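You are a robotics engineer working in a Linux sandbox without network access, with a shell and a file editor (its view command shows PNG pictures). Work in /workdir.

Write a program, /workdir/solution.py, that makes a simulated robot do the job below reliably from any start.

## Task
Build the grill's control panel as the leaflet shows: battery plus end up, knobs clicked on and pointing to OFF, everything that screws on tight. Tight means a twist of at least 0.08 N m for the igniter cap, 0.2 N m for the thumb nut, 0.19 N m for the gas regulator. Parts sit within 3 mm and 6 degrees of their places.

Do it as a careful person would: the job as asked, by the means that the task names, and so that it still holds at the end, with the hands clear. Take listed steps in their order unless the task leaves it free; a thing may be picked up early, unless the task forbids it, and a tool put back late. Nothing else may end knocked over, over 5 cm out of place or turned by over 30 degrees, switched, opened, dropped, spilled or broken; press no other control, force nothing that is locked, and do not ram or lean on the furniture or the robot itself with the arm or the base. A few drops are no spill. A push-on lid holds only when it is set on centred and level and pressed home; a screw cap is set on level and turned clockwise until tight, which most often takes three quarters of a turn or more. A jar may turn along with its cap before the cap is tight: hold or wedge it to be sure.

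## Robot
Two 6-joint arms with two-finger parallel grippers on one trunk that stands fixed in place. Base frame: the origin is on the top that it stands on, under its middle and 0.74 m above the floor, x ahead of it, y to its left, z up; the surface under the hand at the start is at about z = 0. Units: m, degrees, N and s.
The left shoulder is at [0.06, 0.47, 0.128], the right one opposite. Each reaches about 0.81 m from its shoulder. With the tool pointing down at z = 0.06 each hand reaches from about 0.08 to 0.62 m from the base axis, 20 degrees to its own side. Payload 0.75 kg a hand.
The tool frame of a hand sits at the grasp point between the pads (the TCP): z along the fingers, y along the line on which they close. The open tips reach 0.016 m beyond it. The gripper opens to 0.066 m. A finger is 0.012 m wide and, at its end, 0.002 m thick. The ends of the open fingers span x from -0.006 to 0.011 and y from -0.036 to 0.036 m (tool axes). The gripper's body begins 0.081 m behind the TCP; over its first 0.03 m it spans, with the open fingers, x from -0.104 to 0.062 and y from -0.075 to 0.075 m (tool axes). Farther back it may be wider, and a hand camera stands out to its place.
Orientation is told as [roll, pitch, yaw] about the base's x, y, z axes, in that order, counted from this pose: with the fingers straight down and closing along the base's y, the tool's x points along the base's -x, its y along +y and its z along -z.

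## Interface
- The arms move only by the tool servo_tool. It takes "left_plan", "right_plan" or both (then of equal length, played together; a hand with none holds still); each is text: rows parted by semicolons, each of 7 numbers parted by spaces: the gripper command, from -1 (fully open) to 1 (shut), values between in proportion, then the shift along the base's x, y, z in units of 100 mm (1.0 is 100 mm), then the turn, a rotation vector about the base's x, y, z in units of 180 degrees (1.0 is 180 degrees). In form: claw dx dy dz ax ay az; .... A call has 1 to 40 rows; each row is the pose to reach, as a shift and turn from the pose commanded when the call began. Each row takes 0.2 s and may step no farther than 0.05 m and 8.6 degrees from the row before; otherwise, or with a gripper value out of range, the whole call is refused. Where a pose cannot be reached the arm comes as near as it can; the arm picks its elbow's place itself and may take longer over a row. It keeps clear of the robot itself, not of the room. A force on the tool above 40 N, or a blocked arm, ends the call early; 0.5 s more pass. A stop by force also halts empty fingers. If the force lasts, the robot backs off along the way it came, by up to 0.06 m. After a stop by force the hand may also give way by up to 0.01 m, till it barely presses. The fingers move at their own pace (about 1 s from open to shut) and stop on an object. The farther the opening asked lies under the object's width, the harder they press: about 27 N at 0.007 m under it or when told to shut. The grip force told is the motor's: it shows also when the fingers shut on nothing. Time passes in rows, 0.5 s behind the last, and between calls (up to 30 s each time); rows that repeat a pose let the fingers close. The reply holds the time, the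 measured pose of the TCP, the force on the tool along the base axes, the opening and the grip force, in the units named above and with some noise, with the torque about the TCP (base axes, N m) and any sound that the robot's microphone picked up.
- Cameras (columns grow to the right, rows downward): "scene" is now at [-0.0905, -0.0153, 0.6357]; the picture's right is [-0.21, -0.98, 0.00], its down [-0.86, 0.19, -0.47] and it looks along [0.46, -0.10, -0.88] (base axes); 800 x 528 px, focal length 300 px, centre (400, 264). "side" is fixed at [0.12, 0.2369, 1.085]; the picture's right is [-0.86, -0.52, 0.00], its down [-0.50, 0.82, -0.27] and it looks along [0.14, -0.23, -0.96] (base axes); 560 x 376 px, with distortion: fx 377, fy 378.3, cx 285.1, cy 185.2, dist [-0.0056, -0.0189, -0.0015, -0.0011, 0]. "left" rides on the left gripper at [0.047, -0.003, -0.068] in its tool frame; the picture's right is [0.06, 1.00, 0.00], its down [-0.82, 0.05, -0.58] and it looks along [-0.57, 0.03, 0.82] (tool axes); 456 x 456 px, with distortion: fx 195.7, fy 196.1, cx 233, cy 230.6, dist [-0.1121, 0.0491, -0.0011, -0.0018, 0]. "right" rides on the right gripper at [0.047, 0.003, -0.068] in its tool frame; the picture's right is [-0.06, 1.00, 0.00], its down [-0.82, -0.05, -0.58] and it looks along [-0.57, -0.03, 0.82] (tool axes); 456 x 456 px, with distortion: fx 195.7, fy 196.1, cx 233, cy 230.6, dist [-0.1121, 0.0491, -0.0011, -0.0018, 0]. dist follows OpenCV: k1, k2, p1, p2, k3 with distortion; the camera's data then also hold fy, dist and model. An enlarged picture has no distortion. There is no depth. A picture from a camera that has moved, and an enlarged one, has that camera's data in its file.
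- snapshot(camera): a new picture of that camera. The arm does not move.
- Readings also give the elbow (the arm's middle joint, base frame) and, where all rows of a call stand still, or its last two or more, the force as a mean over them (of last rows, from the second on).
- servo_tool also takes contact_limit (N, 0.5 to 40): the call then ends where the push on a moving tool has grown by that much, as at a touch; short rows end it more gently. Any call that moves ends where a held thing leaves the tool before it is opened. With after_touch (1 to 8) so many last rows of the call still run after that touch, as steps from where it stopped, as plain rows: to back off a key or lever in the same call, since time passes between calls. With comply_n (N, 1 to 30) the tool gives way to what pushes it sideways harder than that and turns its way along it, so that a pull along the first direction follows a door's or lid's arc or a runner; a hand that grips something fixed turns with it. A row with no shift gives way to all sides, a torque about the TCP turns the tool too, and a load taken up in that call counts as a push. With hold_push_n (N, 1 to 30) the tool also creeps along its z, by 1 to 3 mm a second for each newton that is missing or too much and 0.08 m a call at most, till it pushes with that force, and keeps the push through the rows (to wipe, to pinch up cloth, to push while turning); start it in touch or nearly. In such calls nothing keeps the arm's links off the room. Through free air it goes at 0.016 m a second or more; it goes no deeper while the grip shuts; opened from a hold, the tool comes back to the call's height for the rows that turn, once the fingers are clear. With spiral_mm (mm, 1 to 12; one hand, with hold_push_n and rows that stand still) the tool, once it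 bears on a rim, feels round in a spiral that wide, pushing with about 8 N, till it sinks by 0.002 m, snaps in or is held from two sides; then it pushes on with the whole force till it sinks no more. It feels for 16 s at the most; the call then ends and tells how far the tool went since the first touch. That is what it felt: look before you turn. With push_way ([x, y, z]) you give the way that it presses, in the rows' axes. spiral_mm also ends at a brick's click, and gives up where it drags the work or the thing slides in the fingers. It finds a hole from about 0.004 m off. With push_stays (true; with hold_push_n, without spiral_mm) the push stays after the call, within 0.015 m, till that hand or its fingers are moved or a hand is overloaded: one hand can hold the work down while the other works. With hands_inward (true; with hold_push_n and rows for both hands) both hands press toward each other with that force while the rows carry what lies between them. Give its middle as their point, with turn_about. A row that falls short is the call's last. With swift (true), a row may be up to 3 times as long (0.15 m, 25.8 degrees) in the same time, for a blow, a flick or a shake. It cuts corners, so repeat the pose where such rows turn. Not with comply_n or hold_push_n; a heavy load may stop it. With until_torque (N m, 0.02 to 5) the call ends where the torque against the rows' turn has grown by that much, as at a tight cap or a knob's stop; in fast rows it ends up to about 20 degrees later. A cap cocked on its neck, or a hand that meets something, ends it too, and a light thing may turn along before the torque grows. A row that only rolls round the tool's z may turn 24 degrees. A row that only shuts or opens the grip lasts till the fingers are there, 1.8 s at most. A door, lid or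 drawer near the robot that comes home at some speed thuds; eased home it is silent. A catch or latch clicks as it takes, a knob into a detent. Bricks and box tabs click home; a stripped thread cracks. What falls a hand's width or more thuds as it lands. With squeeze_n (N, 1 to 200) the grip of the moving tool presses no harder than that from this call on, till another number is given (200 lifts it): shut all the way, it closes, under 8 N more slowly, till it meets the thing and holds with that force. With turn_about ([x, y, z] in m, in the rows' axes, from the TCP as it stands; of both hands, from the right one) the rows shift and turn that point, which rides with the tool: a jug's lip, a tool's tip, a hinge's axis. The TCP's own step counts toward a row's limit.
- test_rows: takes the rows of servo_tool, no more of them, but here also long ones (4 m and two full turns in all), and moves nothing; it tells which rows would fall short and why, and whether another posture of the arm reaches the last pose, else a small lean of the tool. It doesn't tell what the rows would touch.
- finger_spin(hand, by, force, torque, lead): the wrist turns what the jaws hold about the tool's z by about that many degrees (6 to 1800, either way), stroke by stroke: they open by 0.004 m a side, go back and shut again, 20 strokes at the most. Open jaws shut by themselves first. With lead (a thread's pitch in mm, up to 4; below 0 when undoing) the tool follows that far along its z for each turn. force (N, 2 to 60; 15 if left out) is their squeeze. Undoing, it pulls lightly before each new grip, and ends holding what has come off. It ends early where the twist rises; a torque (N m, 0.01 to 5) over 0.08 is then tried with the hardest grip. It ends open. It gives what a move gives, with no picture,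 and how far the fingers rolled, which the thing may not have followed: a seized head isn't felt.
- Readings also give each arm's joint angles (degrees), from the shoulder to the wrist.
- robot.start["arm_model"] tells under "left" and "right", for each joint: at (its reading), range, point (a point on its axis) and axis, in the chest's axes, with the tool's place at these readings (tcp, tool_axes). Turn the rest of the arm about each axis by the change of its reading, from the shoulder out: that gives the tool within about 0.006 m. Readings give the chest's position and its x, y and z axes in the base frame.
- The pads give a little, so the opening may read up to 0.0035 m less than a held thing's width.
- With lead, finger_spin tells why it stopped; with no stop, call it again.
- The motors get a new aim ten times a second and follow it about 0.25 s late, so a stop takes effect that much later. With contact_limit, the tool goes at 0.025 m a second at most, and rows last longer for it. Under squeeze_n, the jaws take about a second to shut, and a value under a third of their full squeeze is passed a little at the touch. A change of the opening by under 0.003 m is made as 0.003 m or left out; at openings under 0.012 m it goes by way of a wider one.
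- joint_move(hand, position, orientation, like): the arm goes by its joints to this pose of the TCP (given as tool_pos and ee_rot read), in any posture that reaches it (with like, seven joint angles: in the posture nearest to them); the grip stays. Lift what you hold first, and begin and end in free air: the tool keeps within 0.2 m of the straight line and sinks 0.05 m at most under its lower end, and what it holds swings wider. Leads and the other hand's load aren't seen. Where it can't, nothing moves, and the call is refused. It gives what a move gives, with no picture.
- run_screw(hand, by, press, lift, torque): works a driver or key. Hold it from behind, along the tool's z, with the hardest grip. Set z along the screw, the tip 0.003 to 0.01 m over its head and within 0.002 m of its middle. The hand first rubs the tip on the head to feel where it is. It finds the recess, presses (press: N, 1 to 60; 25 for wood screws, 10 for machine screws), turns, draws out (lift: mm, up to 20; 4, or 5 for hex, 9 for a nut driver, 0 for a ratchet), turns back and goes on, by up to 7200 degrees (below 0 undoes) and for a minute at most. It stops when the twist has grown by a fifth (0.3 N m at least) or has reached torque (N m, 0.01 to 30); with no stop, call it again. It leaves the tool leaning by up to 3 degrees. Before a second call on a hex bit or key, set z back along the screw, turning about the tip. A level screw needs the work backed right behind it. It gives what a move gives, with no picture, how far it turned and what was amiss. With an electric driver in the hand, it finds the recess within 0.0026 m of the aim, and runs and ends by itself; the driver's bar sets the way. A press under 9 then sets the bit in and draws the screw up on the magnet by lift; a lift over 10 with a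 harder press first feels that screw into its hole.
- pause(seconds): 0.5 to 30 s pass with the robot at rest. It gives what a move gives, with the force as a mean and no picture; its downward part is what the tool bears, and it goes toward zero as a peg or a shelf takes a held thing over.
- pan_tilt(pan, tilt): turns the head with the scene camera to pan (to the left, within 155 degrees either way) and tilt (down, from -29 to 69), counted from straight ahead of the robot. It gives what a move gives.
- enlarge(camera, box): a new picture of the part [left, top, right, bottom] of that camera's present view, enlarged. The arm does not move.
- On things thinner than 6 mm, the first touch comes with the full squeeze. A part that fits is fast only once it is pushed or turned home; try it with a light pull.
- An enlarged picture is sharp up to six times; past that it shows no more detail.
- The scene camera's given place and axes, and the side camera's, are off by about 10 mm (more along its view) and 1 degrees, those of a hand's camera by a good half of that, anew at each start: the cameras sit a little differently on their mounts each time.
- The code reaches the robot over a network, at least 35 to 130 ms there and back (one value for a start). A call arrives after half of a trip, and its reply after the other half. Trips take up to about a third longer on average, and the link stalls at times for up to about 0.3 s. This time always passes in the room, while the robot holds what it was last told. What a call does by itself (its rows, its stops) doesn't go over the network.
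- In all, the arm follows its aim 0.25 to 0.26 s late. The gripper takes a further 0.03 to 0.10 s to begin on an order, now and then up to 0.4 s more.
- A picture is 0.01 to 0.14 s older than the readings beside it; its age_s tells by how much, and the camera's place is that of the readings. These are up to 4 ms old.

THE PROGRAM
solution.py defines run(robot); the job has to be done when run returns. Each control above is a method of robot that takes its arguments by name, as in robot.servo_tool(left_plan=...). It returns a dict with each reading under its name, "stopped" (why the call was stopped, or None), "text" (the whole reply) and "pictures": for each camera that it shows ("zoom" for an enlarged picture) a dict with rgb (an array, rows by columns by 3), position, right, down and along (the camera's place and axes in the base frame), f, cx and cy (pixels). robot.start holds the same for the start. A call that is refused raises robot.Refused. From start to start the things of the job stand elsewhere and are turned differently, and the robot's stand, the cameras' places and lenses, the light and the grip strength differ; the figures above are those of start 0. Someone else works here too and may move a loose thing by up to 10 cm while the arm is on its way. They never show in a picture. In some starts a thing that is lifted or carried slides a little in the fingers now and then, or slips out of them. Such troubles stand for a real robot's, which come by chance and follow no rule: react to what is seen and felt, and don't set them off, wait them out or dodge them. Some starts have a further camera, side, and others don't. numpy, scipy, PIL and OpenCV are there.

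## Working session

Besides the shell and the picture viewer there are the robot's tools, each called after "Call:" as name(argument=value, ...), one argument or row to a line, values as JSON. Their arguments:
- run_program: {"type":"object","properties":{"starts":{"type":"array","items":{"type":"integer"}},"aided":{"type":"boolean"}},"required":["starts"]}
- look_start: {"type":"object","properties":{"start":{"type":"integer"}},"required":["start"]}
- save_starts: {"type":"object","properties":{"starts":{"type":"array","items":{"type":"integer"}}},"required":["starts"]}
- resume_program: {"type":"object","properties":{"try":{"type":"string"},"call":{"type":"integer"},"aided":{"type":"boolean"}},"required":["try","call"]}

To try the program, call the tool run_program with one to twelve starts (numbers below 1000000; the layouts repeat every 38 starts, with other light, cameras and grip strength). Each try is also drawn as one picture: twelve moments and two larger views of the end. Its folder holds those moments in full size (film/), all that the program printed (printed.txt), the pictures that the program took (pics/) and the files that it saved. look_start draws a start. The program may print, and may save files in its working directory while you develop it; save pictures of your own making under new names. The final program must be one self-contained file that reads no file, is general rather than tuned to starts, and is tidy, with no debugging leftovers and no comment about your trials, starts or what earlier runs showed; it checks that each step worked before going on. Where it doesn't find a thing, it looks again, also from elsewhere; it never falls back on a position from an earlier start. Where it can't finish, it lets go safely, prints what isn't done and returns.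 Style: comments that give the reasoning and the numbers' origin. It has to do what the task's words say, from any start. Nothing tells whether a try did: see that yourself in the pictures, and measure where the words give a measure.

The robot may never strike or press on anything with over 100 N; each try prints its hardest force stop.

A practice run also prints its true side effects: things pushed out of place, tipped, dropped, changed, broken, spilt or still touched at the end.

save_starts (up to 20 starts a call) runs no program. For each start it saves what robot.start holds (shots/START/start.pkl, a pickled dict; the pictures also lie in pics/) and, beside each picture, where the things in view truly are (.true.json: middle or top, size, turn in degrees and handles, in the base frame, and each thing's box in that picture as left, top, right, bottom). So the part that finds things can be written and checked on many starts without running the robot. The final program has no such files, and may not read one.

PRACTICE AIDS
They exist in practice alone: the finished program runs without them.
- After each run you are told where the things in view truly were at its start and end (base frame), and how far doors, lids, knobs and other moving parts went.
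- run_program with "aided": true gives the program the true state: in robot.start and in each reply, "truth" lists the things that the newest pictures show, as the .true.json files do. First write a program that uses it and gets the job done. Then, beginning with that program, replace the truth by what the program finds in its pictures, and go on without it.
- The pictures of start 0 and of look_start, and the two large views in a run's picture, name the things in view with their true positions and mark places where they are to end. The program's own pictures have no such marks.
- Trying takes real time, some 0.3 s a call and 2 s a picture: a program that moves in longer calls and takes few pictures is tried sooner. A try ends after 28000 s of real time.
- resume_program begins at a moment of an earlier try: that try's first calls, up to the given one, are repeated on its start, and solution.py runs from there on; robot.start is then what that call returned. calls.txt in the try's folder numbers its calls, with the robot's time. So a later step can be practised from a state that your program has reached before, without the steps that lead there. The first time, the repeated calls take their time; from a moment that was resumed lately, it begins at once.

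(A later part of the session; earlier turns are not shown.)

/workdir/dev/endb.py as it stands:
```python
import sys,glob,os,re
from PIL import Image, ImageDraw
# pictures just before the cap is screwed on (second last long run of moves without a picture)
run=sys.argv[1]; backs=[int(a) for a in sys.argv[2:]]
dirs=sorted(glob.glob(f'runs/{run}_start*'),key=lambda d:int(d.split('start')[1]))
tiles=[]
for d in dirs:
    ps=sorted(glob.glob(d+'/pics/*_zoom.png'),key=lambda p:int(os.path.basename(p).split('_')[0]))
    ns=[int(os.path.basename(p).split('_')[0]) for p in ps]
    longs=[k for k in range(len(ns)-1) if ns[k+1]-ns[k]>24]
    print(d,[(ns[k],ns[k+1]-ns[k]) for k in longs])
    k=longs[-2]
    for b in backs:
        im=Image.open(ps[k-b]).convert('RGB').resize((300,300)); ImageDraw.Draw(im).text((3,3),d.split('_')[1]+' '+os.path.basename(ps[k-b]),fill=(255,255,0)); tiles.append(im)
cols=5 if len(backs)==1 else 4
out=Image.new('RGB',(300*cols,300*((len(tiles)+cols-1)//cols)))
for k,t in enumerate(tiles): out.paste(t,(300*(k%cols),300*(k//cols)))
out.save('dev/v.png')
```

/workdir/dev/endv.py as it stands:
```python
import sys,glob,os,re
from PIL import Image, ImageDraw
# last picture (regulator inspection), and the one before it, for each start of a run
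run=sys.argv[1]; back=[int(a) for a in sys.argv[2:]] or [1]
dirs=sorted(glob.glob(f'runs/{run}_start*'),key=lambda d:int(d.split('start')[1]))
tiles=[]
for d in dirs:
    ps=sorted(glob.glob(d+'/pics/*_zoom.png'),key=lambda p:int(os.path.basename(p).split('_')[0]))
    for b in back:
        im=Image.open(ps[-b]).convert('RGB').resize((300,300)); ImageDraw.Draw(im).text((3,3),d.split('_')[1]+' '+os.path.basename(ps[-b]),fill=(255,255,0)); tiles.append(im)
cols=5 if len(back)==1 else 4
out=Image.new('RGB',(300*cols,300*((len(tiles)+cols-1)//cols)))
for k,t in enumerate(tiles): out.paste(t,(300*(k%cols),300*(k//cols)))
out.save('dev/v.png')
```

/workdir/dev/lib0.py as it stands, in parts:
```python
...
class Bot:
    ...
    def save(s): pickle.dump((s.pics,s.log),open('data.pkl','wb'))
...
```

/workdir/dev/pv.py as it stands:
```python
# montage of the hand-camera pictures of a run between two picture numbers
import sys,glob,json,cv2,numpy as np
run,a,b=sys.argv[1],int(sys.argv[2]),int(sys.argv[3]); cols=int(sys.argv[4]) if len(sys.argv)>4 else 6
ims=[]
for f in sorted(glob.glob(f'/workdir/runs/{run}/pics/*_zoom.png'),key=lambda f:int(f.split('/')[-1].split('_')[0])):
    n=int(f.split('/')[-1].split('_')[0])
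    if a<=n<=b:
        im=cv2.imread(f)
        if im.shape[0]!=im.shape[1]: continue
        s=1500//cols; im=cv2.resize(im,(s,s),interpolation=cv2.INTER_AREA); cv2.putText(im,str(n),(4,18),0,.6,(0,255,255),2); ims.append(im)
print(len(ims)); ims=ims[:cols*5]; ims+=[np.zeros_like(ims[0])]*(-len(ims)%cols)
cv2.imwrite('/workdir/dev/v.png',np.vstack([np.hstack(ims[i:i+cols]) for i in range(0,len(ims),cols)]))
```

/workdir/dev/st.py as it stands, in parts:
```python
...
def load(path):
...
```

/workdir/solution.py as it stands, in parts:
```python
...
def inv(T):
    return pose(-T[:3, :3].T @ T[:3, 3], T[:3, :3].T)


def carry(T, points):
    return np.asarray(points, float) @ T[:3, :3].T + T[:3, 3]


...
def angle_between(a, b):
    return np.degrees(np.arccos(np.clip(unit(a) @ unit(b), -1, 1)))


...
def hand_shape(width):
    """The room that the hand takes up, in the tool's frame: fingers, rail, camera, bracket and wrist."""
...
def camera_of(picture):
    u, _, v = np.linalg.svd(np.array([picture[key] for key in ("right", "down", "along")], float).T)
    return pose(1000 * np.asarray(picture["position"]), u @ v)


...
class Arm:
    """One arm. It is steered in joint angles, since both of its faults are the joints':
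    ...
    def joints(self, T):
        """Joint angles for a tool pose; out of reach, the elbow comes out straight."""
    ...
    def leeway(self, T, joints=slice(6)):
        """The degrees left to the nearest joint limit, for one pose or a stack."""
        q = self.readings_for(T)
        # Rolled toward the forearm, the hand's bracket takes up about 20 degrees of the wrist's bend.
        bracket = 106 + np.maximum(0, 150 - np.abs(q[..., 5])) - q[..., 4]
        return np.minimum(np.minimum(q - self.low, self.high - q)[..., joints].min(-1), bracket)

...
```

```bash
cd /workdir && python3 dev/pv.py 052_start21 150 300 6; sed -n 195,240p runs/052_start21/calls.txt | tr '\n' ';'
```

```text
13
195 231.8 s enlarge;196 232.8 s enlarge;197 233.7 s enlarge;198 234.7 s enlarge;199 235.7 s enlarge;200 236.7 s enlarge;201 237.7 s enlarge;202 238.7 s enlarge;203 239.8 s enlarge;204 240.9 s enlarge;205 242.0 s enlarge;206 243.0 s enlarge;207 251.5 s test_rows;208 251.5 s test_rows;209 252.5 s servo_tool;210 256.0 s servo_tool;211 256.1 s enlarge;212 262.5 s servo_tool;213 264.3 s servo_tool;214 264.3 s enlarge;215 265.4 s servo_tool;216 266.3 s servo_tool;217 273.1 s servo_tool;218 273.1 s enlarge;219 274.6 s pan_tilt;220 274.6 s snapshot;221 274.7 s enlarge;222 274.8 s enlarge;223 276.8 s pan_tilt;224 276.9 s snapshot;225 276.9 s enlarge;226 277.0 s enlarge;227 278.6 s pan_tilt;228 278.6 s snapshot;229 278.7 s enlarge;230 278.8 s enlarge;231 278.8 s enlarge;232 278.9 s enlarge;233 280.9 s pan_tilt;234 280.9 s snapshot;235 281.0 s enlarge;236 281.0 s enlarge;237 283.3 s pan_tilt;238 283.4 s snapshot;239 283.4 s enlarge;240 284.2 s enlarge;
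```

View /workdir/dev/v.png

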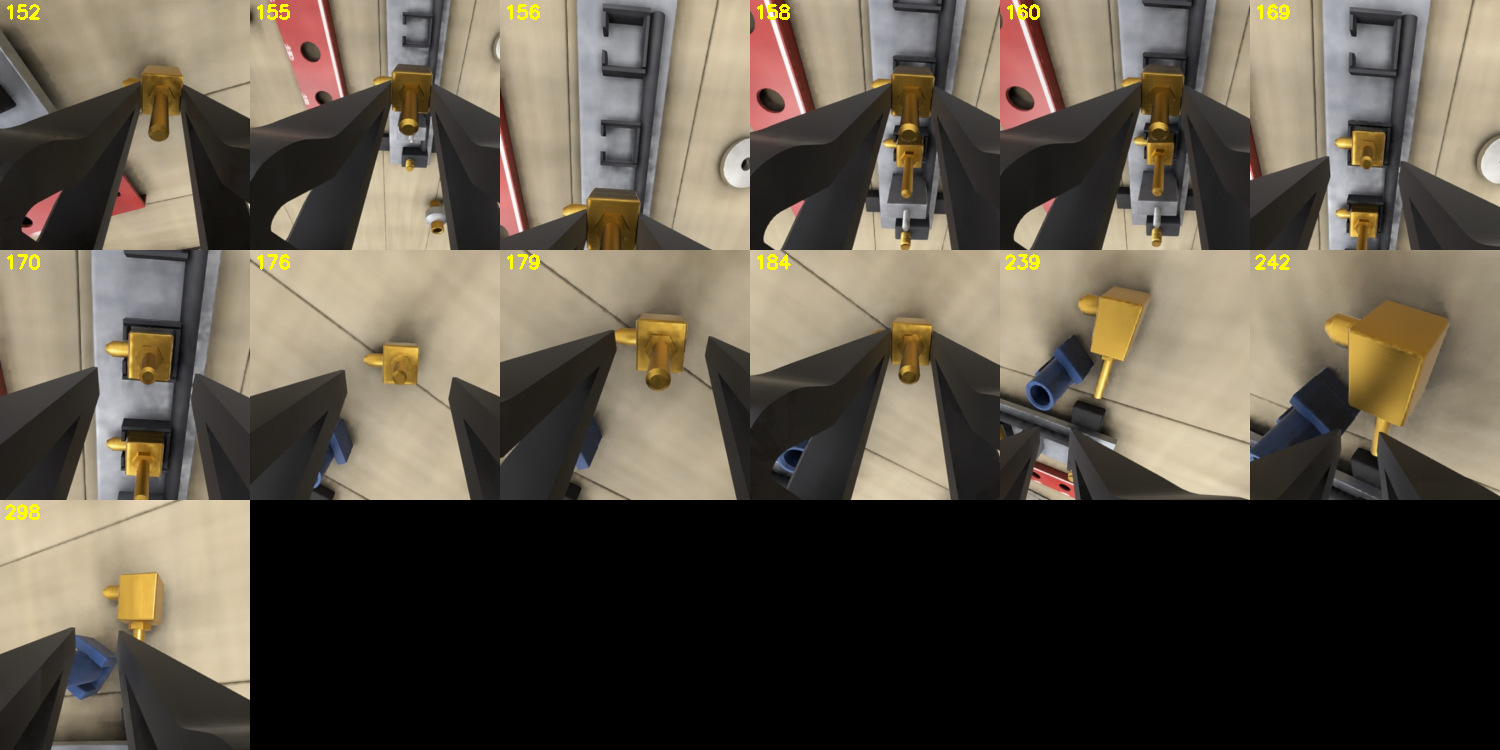

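```bash
cd /workdir && python3 - <<'E'
import json,pickle,numpy as np,importlib.util,glob
s=importlib.util.spec_from_file_location('s','solution.py'); m=importlib.util.module_from_spec(s); s.loader.exec_module(m)
class R: pass
r=R(); r.start=pickle.load(open(sorted(glob.glob('shots/*/start.pkl'))[0],'rb'))
a=m.Arm(r,'left')
for n in (239,242,298):
    j=json.load(open(f'runs/052_start21/pics/{n}_zoom.json'))
    T=m.camera_of(j)@m.inv(a.told_mount)
    print(n,T[:3,3].round(1),'tilt',round(m.angle_between(T[:3,2],-m.Z),1),'q',a.joints(T).round(1),'leeway',round(float(a.leeway(T)),1),'lowest',[round(m.carry(T,h)[:,2].min(),1) for h in m.hand_shape(16).hulls])
E
```

```text
239 [226.7  91.1  93.1] tilt 32.9 q [-71.7   0.3 123.5  25.4  27.5 -95. ] leeway 4.8 lowest [np.float64(80.7), np.float64(97.2), np.float64(72.8), np.float64(84.9), np.float64(116.1), np.float64(110.8), np.float64(151.4), np.float64(156.0)]
242 [225.9  89.7  35.2] tilt 34.1 q [ -71.2    7.6  128.6   42.6   14.6 -112. ] leeway 2.6 lowest [np.float64(23.1), np.float64(39.4), np.float64(14.8), np.float64(26.5), np.float64(55.5), np.float64(52.0), np.float64(91.9), np.float64(95.9)]
298 [240.8  88.1  79.3] tilt 36.9 q [-48.8  23.4  94.4 -36.3  76.9 -19.7] leeway 27.7 lowest [np.float64(68.7), np.float64(82.7), np.float64(61.6), np.float64(71.7), np.float64(97.3), np.float64(138.1), np.float64(88.3), np.float64(134.2)]
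```

Call:
run_program(
  starts=[30,31,32,33,34,35,36,37],
)

```text
start 30: the program ran to its end; ended at 1337 s after 857 calls; force stops 0; side effects: none; picture: runs/053_start30/film.png
truly, at the start (base frame, m): gas manifold middle [0.311, -0.048, 0.036], turned -94.0 degrees; gas valve middle [0.4, 0.409, 0.031], turned 15.0 degrees; knob bezel middle [0.138, -0.053, 0.007], turned -179.0 degrees; gas valve middle [0.467, 0.27, 0.031], turned -145.0 degrees; knob bezel middle [0.2, 0.235, 0.007], turned -30.0 degrees; gas valve middle [0.426, 0.072, 0.031], turned 59.0 degrees; knob bezel middle [0.202, 0.084, 0.007], turned -96.0 degrees; spark igniter middle [0.412, 0.235, 0.026], turned 157.0 degrees; igniter battery middle [0.182, -0.243, 0.025], turned 26.0 degrees; front panel middle [0.526, -0.075, 0.007], turned 90.0 degrees; burner knob middle [0.119, -0.29, 0.013], turned 111.0 degrees; burner knob middle [0.433, -0.304, 0.013], turned -2.0 degrees; burner knob middle [0.32, -0.457, 0.013], turned -96.0 degrees; thumb nut middle [0.17, 0.151, 0.008], turned -170.0 degrees; thumb nut middle [0.228, -0.335, 0.008], turned -155.0 degrees; igniter cap middle [0.102, -0.112, 0.015], turned 140.0 degrees
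truly, at the end (base frame, m): gas manifold middle [0.308, -0.047, 0.036], turned -93.0 degrees; gas valve middle [0.315, -0.053, 0.051], turned -93.0 degrees; knob bezel middle [0.305, -0.115, 0.06], turned -175.0 degrees; gas valve middle [0.318, 0.01, 0.051], turned -93.0 degrees; knob bezel middle [0.312, 0.009, 0.06], turned -48.0 degrees; gas valve middle [0.312, -0.114, 0.051], turned -93.0 degrees; knob bezel middle [0.309, -0.052, 0.06], turned -85.0 degrees; spark igniter middle [0.3, -0.18, 0.046], turned -96.0 degrees; igniter battery middle [0.3, -0.181, 0.055], turned 92.0 degrees; front panel middle [0.306, -0.083, 0.052], turned -93.0 degrees; burner knob middle [0.305, -0.114, 0.081], turned -93.0 degrees; burner knob middle [0.311, 0.01, 0.081], turned -94.0 degrees; burner knob middle [0.308, -0.052, 0.081], turned -93.0 degrees; thumb nut middle [0.314, 0.062, 0.066], turned -137.0 degrees; thumb nut middle [0.298, -0.227, 0.066], turned 85.0 degrees; igniter cap middle [0.3, -0.18, 0.077], turned -41.0 degrees
All parts are mounted.

start 31: the program ran to its end; ended at 1362 s after 920 calls; force stops 0; side effects: none; picture: runs/053_start31/film.png
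truly, at the start (base frame, m): gas manifold middle [0.343, 0.095, 0.036], turned -93.0 degrees; gas valve middle [0.511, 0.411, 0.031], turned -89.0 degrees; knob bezel middle [0.521, 0.234, 0.007], turned 116.0 degrees; gas valve middle [0.243, 0.175, 0.031], turned 144.0 degrees; knob bezel middle [0.533, 0.154, 0.007], turned -19.0 degrees; gas valve middle [0.255, 0.363, 0.031], turned 55.0 degrees; knob bezel middle [0.135, 0.128, 0.007], turned 176.0 degrees; spark igniter middle [0.191, 0.344, 0.026], turned 77.0 degrees; igniter battery middle [0.372, -0.285, 0.025], turned -141.0 degrees; front panel middle [0.456, 0.027, 0.007], turned -89.0 degrees; burner knob middle [0.435, -0.284, 0.013], turned -101.0 degrees; burner knob middle [0.191, -0.27, 0.013], turned 118.0 degrees; burner knob middle [0.254, -0.375, 0.013], turned -156.0 degrees; thumb nut middle [0.238, -0.119, 0.008], turned -161.0 degrees; thumb nut middle [0.274, -0.29, 0.008], turned -133.0 degrees; igniter cap middle [0.179, -0.141, 0.015], turned 120.0 degrees
truly, at the end (base frame, m): gas manifold middle [0.341, 0.095, 0.036], turned -92.0 degrees; gas valve middle [0.351, 0.151, 0.051], turned -93.0 degrees; knob bezel middle [0.342, 0.091, 0.06], turned -31.0 degrees; gas valve middle [0.346, 0.029, 0.051], turned -92.0 degrees; knob bezel middle [0.345, 0.153, 0.06], turned 159.0 degrees; gas valve middle [0.348, 0.09, 0.051], turned -92.0 degrees; knob bezel middle [0.34, 0.028, 0.06], turned 161.0 degrees; spark igniter middle [0.335, -0.037, 0.046], turned -95.0 degrees; igniter battery middle [0.335, -0.038, 0.055], turned -159.0 degrees; front panel middle [0.34, 0.061, 0.052], turned -92.0 degrees; burner knob middle [0.341, 0.091, 0.081], turned -93.0 degrees; burner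 knob middle [0.339, 0.029, 0.081], turned -93.0 degrees; burner knob middle [0.344, 0.152, 0.081], turned -92.0 degrees; thumb nut middle [0.333, -0.084, 0.066], turned 127.0 degrees; thumb nut middle [0.345, 0.205, 0.066], turned -146.0 degrees; igniter cap middle [0.335, -0.037, 0.077], turned 54.0 degrees
Trying again, because the bezel is not where it was.
All parts are mounted.

start 32: the program ran to its end; ended at 1822 s after 1250 calls; force stops 0; side effects: none; picture: runs/053_start32/film.png
truly, at the start (base frame, m): gas manifold middle [0.346, 0.024, 0.036], turned -91.0 degrees; gas valve middle [0.468, 0.446, 0.031], turned 109.0 degrees; knob bezel middle [0.109, -0.032, 0.007], turned 95.0 degrees; gas valve middle [0.41, 0.363, 0.031], turned -90.0 degrees; knob bezel middle [0.209, 0.145, 0.007], turned -88.0 degrees; gas valve middle [0.44, 0.202, 0.031], turned 109.0 degrees; knob bezel middle [0.21, -0.005, 0.007], turned -123.0 degrees; spark igniter middle [0.55, 0.224, 0.026], turned -161.0 degrees; igniter battery middle [0.234, -0.1, 0.025], turned 154.0 degrees; front panel middle [0.487, -0.081, 0.007], turned 104.0 degrees; burner knob middle [0.087, -0.123, 0.013], turned -111.0 degrees; burner knob middle [0.123, -0.34, 0.013], turned 7.0 degrees; burner knob middle [0.242, -0.301, 0.013], turned 87.0 degrees; thumb nut middle [0.293, -0.337, 0.008], turned -109.0 degrees; thumb nut middle [0.195, 0.077, 0.008], turned -11.0 degrees; igniter cap middle [0.157, -0.276, 0.015], turned 178.0 degrees
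truly, at the end (base frame, m): gas manifold middle [0.341, 0.024, 0.036], turned -91.0 degrees; gas valve middle [0.348, -0.042, 0.051], turned -91.0 degrees; knob bezel middle [0.342, -0.043, 0.06], turned -100.0 degrees; gas valve middle [0.35, 0.082, 0.051], turned -91.0 degrees; knob bezel middle [0.343, 0.082, 0.06], turned -119.0 degrees; gas valve middle [0.349, 0.019, 0.051], turned -91.0 degrees; knob bezel middle [0.343, 0.019, 0.06], turned 14.0 degrees; spark igniter middle [0.34, -0.109, 0.046], turned 86.0 degrees; igniter battery middle [0.34, -0.109, 0.055], turned -152.0 degrees; front panel middle [0.341, -0.01, 0.052], turned -91.0 degrees; burner knob middle [0.342, 0.019, 0.081], turned -91.0 degrees; burner knob middle [0.341, -0.042, 0.081], turned -91.0 degrees; burner knob middle [0.343, 0.082, 0.081], turned -91.0 degrees; thumb nut middle [0.339, -0.156, 0.066], turned -167.0 degrees; thumb nut middle [0.342, 0.134, 0.066], turned -55.0 degrees; igniter cap middle [0.34, -0.109, 0.077], turned -174.0 degrees
Trying again, because the valve has turned in the fingers.
Trying again, because the valve does not sit in its place.
Trying again, because the valve has turned in the fingers.
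Trying again, because the bezel is not where it was.
Trying again, because the igniter cap has turned in the fingers.
All parts are mounted.

start 33: the program ran to its end; ended at 1476 s after 1012 calls; force stops 0; side effects: none; picture: runs/053_start33/film.png
truly, at the start (base frame, m): gas manifold middle [0.331, 0.179, 0.036], turned -90.0 degrees; gas valve middle [0.212, 0.241, 0.031], turned 40.0 degrees; knob bezel middle [0.475, 0.359, 0.007], turned -1.0 degrees; gas valve middle [0.206, 0.087, 0.031], turned -33.0 degrees; knob bezel middle [0.502, 0.144, 0.007], turned -63.0 degrees; gas valve middle [0.454, 0.582, 0.031], turned -28.0 degrees; knob bezel middle [0.467, 0.269, 0.007], turned 20.0 degrees; spark igniter middle [0.492, 0.449, 0.026], turned -53.0 degrees; igniter battery middle [0.467, 0.084, 0.025], turned -11.0 degrees; front panel middle [0.494, -0.142, 0.007], turned -83.0 degrees; burner knob middle [0.342, -0.29, 0.013], turned -133.0 degrees; burner knob middle [0.364, -0.208, 0.013], turned 13.0 degrees; burner knob middle [0.178, -0.006, 0.013], turned -109.0 degrees; thumb nut middle [0.073, 0.192, 0.008], turned 78.0 degrees; thumb nut middle [0.16, 0.256, 0.008], turned 86.0 degrees; igniter cap middle [0.227, -0.259, 0.015], turned 101.0 degrees
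truly, at the end (base frame, m): gas manifold middle [0.33, 0.179, 0.036], turned -90.0 degrees; gas valve middle [0.337, 0.174, 0.051], turned -90.0 degrees; knob bezel middle [0.331, 0.237, 0.06], turned 104.0 degrees; gas valve middle [0.337, 0.113, 0.051], turned -90.0 degrees; knob bezel middle [0.331, 0.113, 0.06], turned 82.0 degrees; gas valve middle [0.337, 0.236, 0.051], turned -90.0 degrees; knob bezel middle [0.332, 0.175, 0.06], turned -73.0 degrees; spark igniter middle [0.329, 0.046, 0.046], turned 87.0 degrees; igniter battery middle [0.33, 0.046, 0.055], turned 137.0 degrees; front panel middle [0.33, 0.146, 0.052], turned -90.0 degrees; burner knob middle [0.33, 0.174, 0.081], turned -90.0 degrees; burner knob middle [0.33, 0.113, 0.081], turned -91.0 degrees; burner knob middle [0.33, 0.236, 0.081], turned -90.0 degrees; thumb nut middle [0.329, -0.001, 0.066], turned 80.0 degrees; thumb nut middle [0.33, 0.289, 0.066], turned 85.0 degrees; igniter cap middle [0.329, 0.046, 0.077], turned 53.0 degrees
Trying again, because the panel is not where it was.
All parts are mounted.

start 34: the program ran to its end; ended at 1403 s after 1000 calls; force stops 0; side effects: none; picture: runs/053_start34/film.png
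truly, at the start (base frame, m): gas manifold middle [0.34, -0.155, 0.036], turned -90.0 degrees; gas valve middle [0.348, 0.105, 0.031], turned 103.0 degrees; knob bezel middle [0.263, 0.095, 0.007], turned -26.0 degrees; gas valve middle [0.174, 0.22, 0.031], turned 51.0 degrees; knob bezel middle [0.147, -0.096, 0.007], turned 160.0 degrees; gas valve middle [0.244, -0.066, 0.031], turned 3.0 degrees; knob bezel middle [0.442, -0.373, 0.007], turned 77.0 degrees; spark igniter middle [0.163, 0.29, 0.026], turned -52.0 degrees; igniter battery middle [0.255, -0.119, 0.025], turned 66.0 degrees; front panel middle [0.465, -0.138, 0.007], turned -88.0 degrees; burner knob middle [0.227, -0.304, 0.013], turned -114.0 degrees; burner knob middle [0.276, -0.525, 0.013], turned 109.0 degrees; burner knob middle [0.339, -0.606, 0.013], turned 175.0 degrees; thumb nut middle [0.241, -0.25, 0.008], turned -72.0 degrees; thumb nut middle [0.268, -0.446, 0.008], turned 26.0 degrees; igniter cap middle [0.199, -0.464, 0.015], turned -143.0 degrees
truly, at the end (base frame, m): gas manifold middle [0.339, -0.155, 0.036], turned -90.0 degrees; gas valve middle [0.346, -0.159, 0.051], turned -90.0 degrees; knob bezel middle [0.339, -0.159, 0.06], turned 48.0 degrees; gas valve middle [0.346, -0.221, 0.051], turned -90.0 degrees; knob bezel middle [0.339, -0.222, 0.06], turned 172.0 degrees; gas valve middle [0.345, -0.097, 0.051], turned -89.0 degrees; knob bezel middle [0.339, -0.097, 0.06], turned -45.0 degrees; spark igniter middle [0.339, -0.288, 0.046], turned -93.0 degrees; igniter battery middle [0.34, -0.288, 0.055], turned 26.0 degrees; front panel middle [0.338, -0.19, 0.052], turned -90.0 degrees; burner knob middle [0.339, -0.221, 0.081], turned -90.0 degrees; burner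 knob middle [0.339, -0.159, 0.081], turned -90.0 degrees; burner knob middle [0.338, -0.097, 0.081], turned -90.0 degrees; thumb nut middle [0.339, -0.335, 0.066], turned 24.0 degrees; thumb nut middle [0.338, -0.045, 0.066], turned -43.0 degrees; igniter cap middle [0.339, -0.288, 0.077], turned -98.0 degrees
All parts are mounted.

start 35: the program ran to its end; ended at 1728 s after 1169 calls; force stops 0; side effects: none; picture: runs/053_start35/film.png
truly, at the start (base frame, m): gas manifold middle [0.361, 0.149, 0.036], turned -92.0 degrees; gas valve middle [0.457, 0.567, 0.031], turned 55.0 degrees; knob bezel middle [0.475, 0.39, 0.007], turned 67.0 degrees; gas valve middle [0.185, 0.46, 0.031], turned -3.0 degrees; knob bezel middle [0.23, 0.375, 0.007], turned -22.0 degrees; gas valve middle [0.092, 0.603, 0.031], turned 56.0 degrees; knob bezel middle [0.217, -0.035, 0.007], turned 20.0 degrees; spark igniter middle [0.403, 0.398, 0.026], turned 80.0 degrees; igniter battery middle [0.518, -0.054, 0.025], turned -30.0 degrees; front panel middle [0.465, 0.14, 0.007], turned -90.0 degrees; burner knob middle [0.068, -0.285, 0.013], turned -138.0 degrees; burner knob middle [0.185, -0.23, 0.013], turned -7.0 degrees; burner knob middle [0.316, -0.198, 0.013], turned -112.0 degrees; thumb nut middle [0.154, 0.099, 0.008], turned 21.0 degrees; thumb nut middle [0.499, -0.099, 0.008], turned 161.0 degrees; igniter cap middle [0.446, -0.125, 0.015], turned 145.0 degrees
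truly, at the end (base frame, m): gas manifold middle [0.358, 0.149, 0.036], turned -91.0 degrees; gas valve middle [0.366, 0.206, 0.051], turned -92.0 degrees; knob bezel middle [0.36, 0.205, 0.06], turned 33.0 degrees; gas valve middle [0.365, 0.145, 0.051], turned -92.0 degrees; knob bezel middle [0.359, 0.144, 0.06], turned 9.0 degrees; gas valve middle [0.364, 0.082, 0.051], turned -91.0 degrees; knob bezel middle [0.357, 0.082, 0.06], turned -12.0 degrees; spark igniter middle [0.355, 0.017, 0.046], turned -94.0 degrees; igniter battery middle [0.355, 0.017, 0.055], turned -94.0 degrees; front panel middle [0.357, 0.114, 0.052], turned -91.0 degrees; burner knob middle [0.357, 0.082, 0.081], turned -91.0 degrees; burner knob middle [0.358, 0.145, 0.081], turned -91.0 degrees; burner knob middle [0.359, 0.207, 0.081], turned -91.0 degrees; thumb nut middle [0.361, 0.259, 0.066], turned 55.0 degrees; thumb nut middle [0.353, -0.031, 0.066], turned -136.0 degrees; igniter cap middle [0.355, 0.017, 0.077], turned -145.0 degrees
Trying again, because the bezel is not where it was.
All parts are mounted.

start 36: the program ran to its end; ended at 1830 s after 1244 calls; force stops 0; side effects: none; picture: runs/053_start36/film.png
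truly, at the start (base frame, m): gas manifold middle [0.296, -0.175, 0.036], turned -81.0 degrees; gas valve middle [0.369, 0.237, 0.031], turned -136.0 degrees; knob bezel middle [0.386, 0.113, 0.007], turned -113.0 degrees; gas valve middle [0.28, 0.322, 0.031], turned 17.0 degrees; knob bezel middle [0.097, 0.137, 0.007], turned -179.0 degrees; gas valve middle [0.168, -0.131, 0.031], turned 117.0 degrees; knob bezel middle [0.223, 0.086, 0.007], turned 13.0 degrees; spark igniter middle [0.119, 0.067, 0.026], turned 161.0 degrees; igniter battery middle [0.097, -0.597, 0.025], turned -11.0 degrees; front panel middle [0.487, -0.166, 0.007], turned -81.0 degrees; burner knob middle [0.156, -0.246, 0.013], turned -146.0 degrees; burner knob middle [0.268, -0.477, 0.013], turned 152.0 degrees; burner knob middle [0.442, -0.373, 0.013], turned -132.0 degrees; thumb nut middle [0.464, -0.428, 0.008], turned -154.0 degrees; thumb nut middle [0.115, -0.184, 0.008], turned -17.0 degrees; igniter cap middle [0.202, -0.619, 0.015], turned 129.0 degrees
truly, at the end (base frame, m): gas manifold middle [0.294, -0.174, 0.036], turned -81.0 degrees; gas valve middle [0.303, -0.177, 0.051], turned -81.0 degrees; knob bezel middle [0.297, -0.179, 0.06], turned -1.0 degrees; gas valve middle [0.313, -0.238, 0.051], turned -80.0 degrees; knob bezel middle [0.307, -0.24, 0.06], turned 74.0 degrees; gas valve middle [0.293, -0.116, 0.051], turned -81.0 degrees; knob bezel middle [0.286, -0.119, 0.06], turned 22.0 degrees; spark igniter middle [0.316, -0.305, 0.046], turned -84.0 degrees; igniter battery middle [0.316, -0.305, 0.055], turned -135.0 degrees; front panel middle [0.301, -0.209, 0.052], turned -81.0 degrees; burner knob middle [0.306, -0.239, 0.081], turned -81.0 degrees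; burner knob middle [0.296, -0.178, 0.081], turned -81.0 degrees; burner knob middle [0.286, -0.117, 0.081], turned -80.0 degrees; thumb nut middle [0.277, -0.065, 0.066], turned -141.0 degrees; thumb nut middle [0.324, -0.351, 0.066], turned 22.0 degrees; igniter cap middle [0.316, -0.305, 0.077], turned 87.0 degrees
Trying again, because the right arm stopped: stopped in row 9 (right hand): the held thing left the tool; the commanded pose is now the measured one.
All parts are mounted.

start 37: the program ran to its end; ended at 1625 s after 1046 calls; force stops 0; side effects: none; picture: runs/053_start37/film.png
truly, at the start (base frame, m): gas manifold middle [0.339, -0.051, 0.036], turned -89.0 degrees; gas valve middle [0.246, 0.215, 0.031], turned 17.0 degrees; knob bezel middle [0.075, -0.087, 0.007], turned -176.0 degrees; gas valve middle [0.477, 0.385, 0.031], turned -18.0 degrees; knob bezel middle [0.519, -0.168, 0.007], turned 5.0 degrees; gas valve middle [0.178, 0.167, 0.031], turned 78.0 degrees; knob bezel middle [0.49, -0.283, 0.007], turned 133.0 degrees; spark igniter middle [0.52, 0.137, 0.026], turned -51.0 degrees; igniter battery middle [0.525, -0.083, 0.025], turned 105.0 degrees; front panel middle [0.449, -0.053, 0.007], turned -90.0 degrees; burner knob middle [0.304, -0.433, 0.013], turned -60.0 degrees; burner knob middle [0.473, -0.494, 0.013], turned 79.0 degrees; burner knob middle [0.333, -0.516, 0.013], turned -119.0 degrees; thumb nut middle [0.202, -0.086, 0.008], turned -149.0 degrees; thumb nut middle [0.469, -0.374, 0.008], turned -107.0 degrees; igniter cap middle [0.057, -0.195, 0.015], turned -114.0 degrees
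truly, at the end (base frame, m): gas manifold middle [0.336, -0.049, 0.036], turned -88.0 degrees; gas valve middle [0.344, -0.053, 0.051], turned -88.0 degrees; knob bezel middle [0.339, -0.115, 0.06], turned -162.0 degrees; gas valve middle [0.341, 0.009, 0.051], turned -88.0 degrees; knob bezel middle [0.336, -0.053, 0.06], turned 101.0 degrees; gas valve middle [0.346, -0.115, 0.051], turned -88.0 degrees; knob bezel middle [0.333, 0.009, 0.06], turned 167.0 degrees; spark igniter middle [0.341, -0.182, 0.046], turned 89.0 degrees; igniter battery middle [0.341, -0.181, 0.055], turned -151.0 degrees; front panel middle [0.337, -0.084, 0.052], turned -88.0 degrees; burner knob middle [0.339, -0.115, 0.081], turned -87.0 degrees; burner knob middle [0.334, 0.009, 0.081], turned -87.0 degrees; burner knob middle [0.337, -0.053, 0.081], turned -88.0 degrees; thumb nut middle [0.331, 0.061, 0.066], turned -160.0 degrees; thumb nut middle [0.343, -0.229, 0.066], turned 172.0 degrees; igniter cap middle [0.341, -0.182, 0.077], turned -146.0 degrees
Trying again, because the panel has turned in the fingers.
All parts are mounted.
```

```bash
cd /workdir && python3 dev/endv.py 053 2 && cp dev/v.png dev/v1.png && python3 dev/endb.py 053 2 && python3 -c "
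from PIL import Image
a=Image.open('dev/v1.png');b=Image.open('dev/v.png')
o=Image.new('RGB',(a.width,a.height+b.height));o.paste(a,(0,0));o.paste(b,(0,a.height));o.save('dev/v.png')"; grep -l "Not right\|Not done\|Given up" runs/05[123]_*/printed.txt; for d in runs/05[123]_*; do cmp -s $d/solution.py solution.py || echo differs $d; done
```

```text
runs/053_start30 [(316, 86), (427, 82), (799, 41), (868, 48)]
runs/053_start31 [(321, 95), (442, 86), (867, 42), (935, 42)]
runs/053_start32 [(535, 126), (687, 125), (1197, 45), (1269, 46)]
runs/053_start33 [(370, 95), (515, 115), (963, 39), (1026, 42)]
runs/053_start34 [(380, 129), (537, 88), (911, 40), (1001, 52)]
runs/053_start35 [(384, 105), (529, 127), (1107, 49), (1182, 44)]
runs/053_start36 [(432, 129), (609, 124), (1177, 38), (1247, 56)]
runs/053_start37 [(470, 126), (620, 87), (1003, 35), (1063, 45)]
```

View /workdir/dev/v.png

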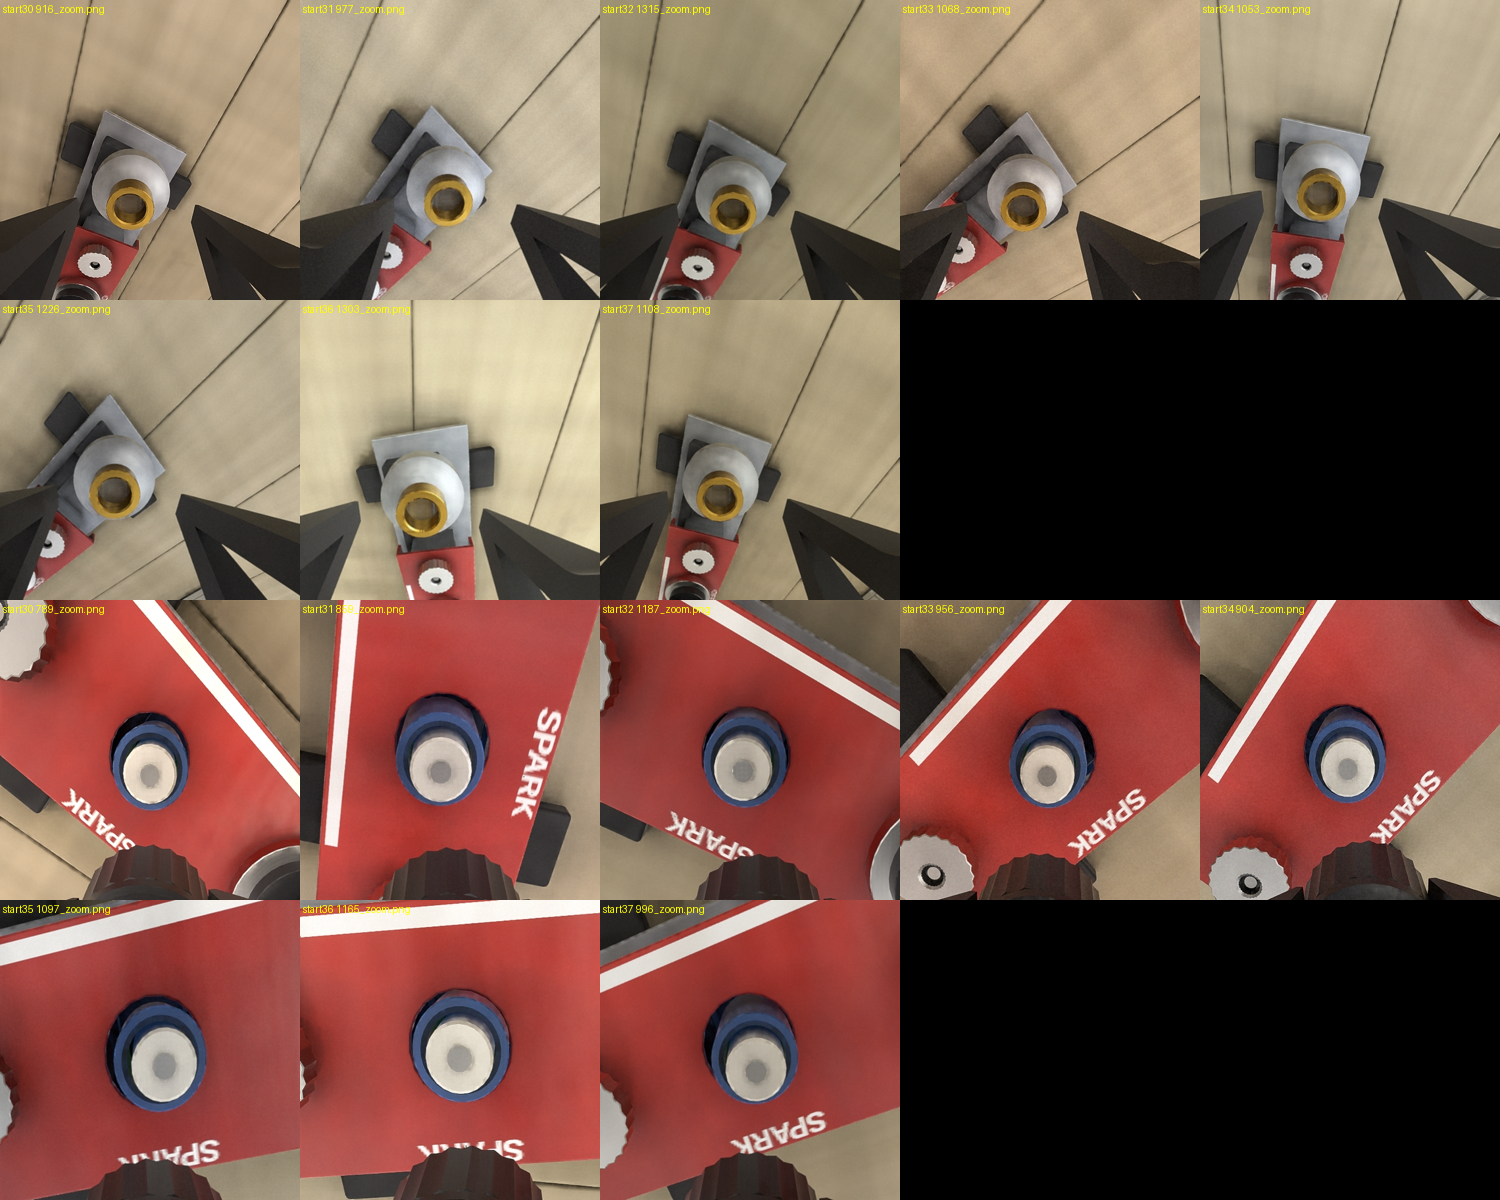

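```bash
cd /workdir && python3 dev/endv.py 051 2 && cp dev/v.png dev/v1.png && python3 dev/endb.py 051 2 >/dev/null && python3 -c "
from PIL import Image
a=Image.open('dev/v1.png');b=Image.open('dev/v.png')
o=Image.new('RGB',(1200,a.height+b.height));o.paste(a,(0,0));o.paste(b,(0,a.height));o.save('dev/v.png')"; for k in "left the tool" "turned in the fingers" "not where it was" "does not sit" "out of reach" "force on the tool"; do echo "$k: $(cat runs/05[123]_*/printed.txt | grep -c "$k") times in $(grep -l "$k" runs/05[123]_*/printed.txt | wc -l) tries"; done; grep -n "open(\|import \|pickle\|truth\|print(" solution.py
```

```text
left the tool: 6 times in 4 tries
turned in the fingers: 5 times in 3 tries
not where it was: 8 times in 8 tries
does not sit: 1 times in 1 tries
out of reach: 1 times in 1 tries
force on the tool: 1 times in 1 tries
14:import collections
15:import contextlib
16:import functools
17:import itertools
19:import cv2
20:import numpy as np
21:from scipy.optimize import least_squares
22:from scipy.spatial import ConvexHull
23:from scipy.spatial.transform import Rotation
2186:                print(f"Trying again, because {reason}.")
2195:            print(f"Given up, because {reason}.")
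2197:        print(f"Not right: {doubt}.")
2199:    print(f"Not done: {', '.join(left)}." if left else "All parts are mounted.")
```

View /workdir/dev/v.png

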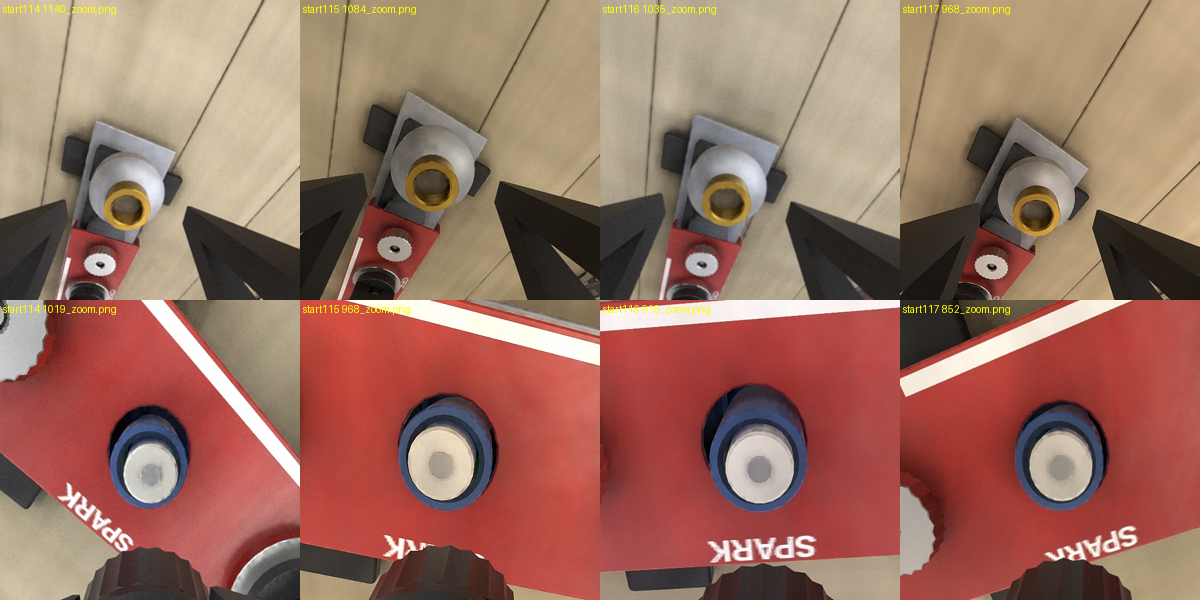

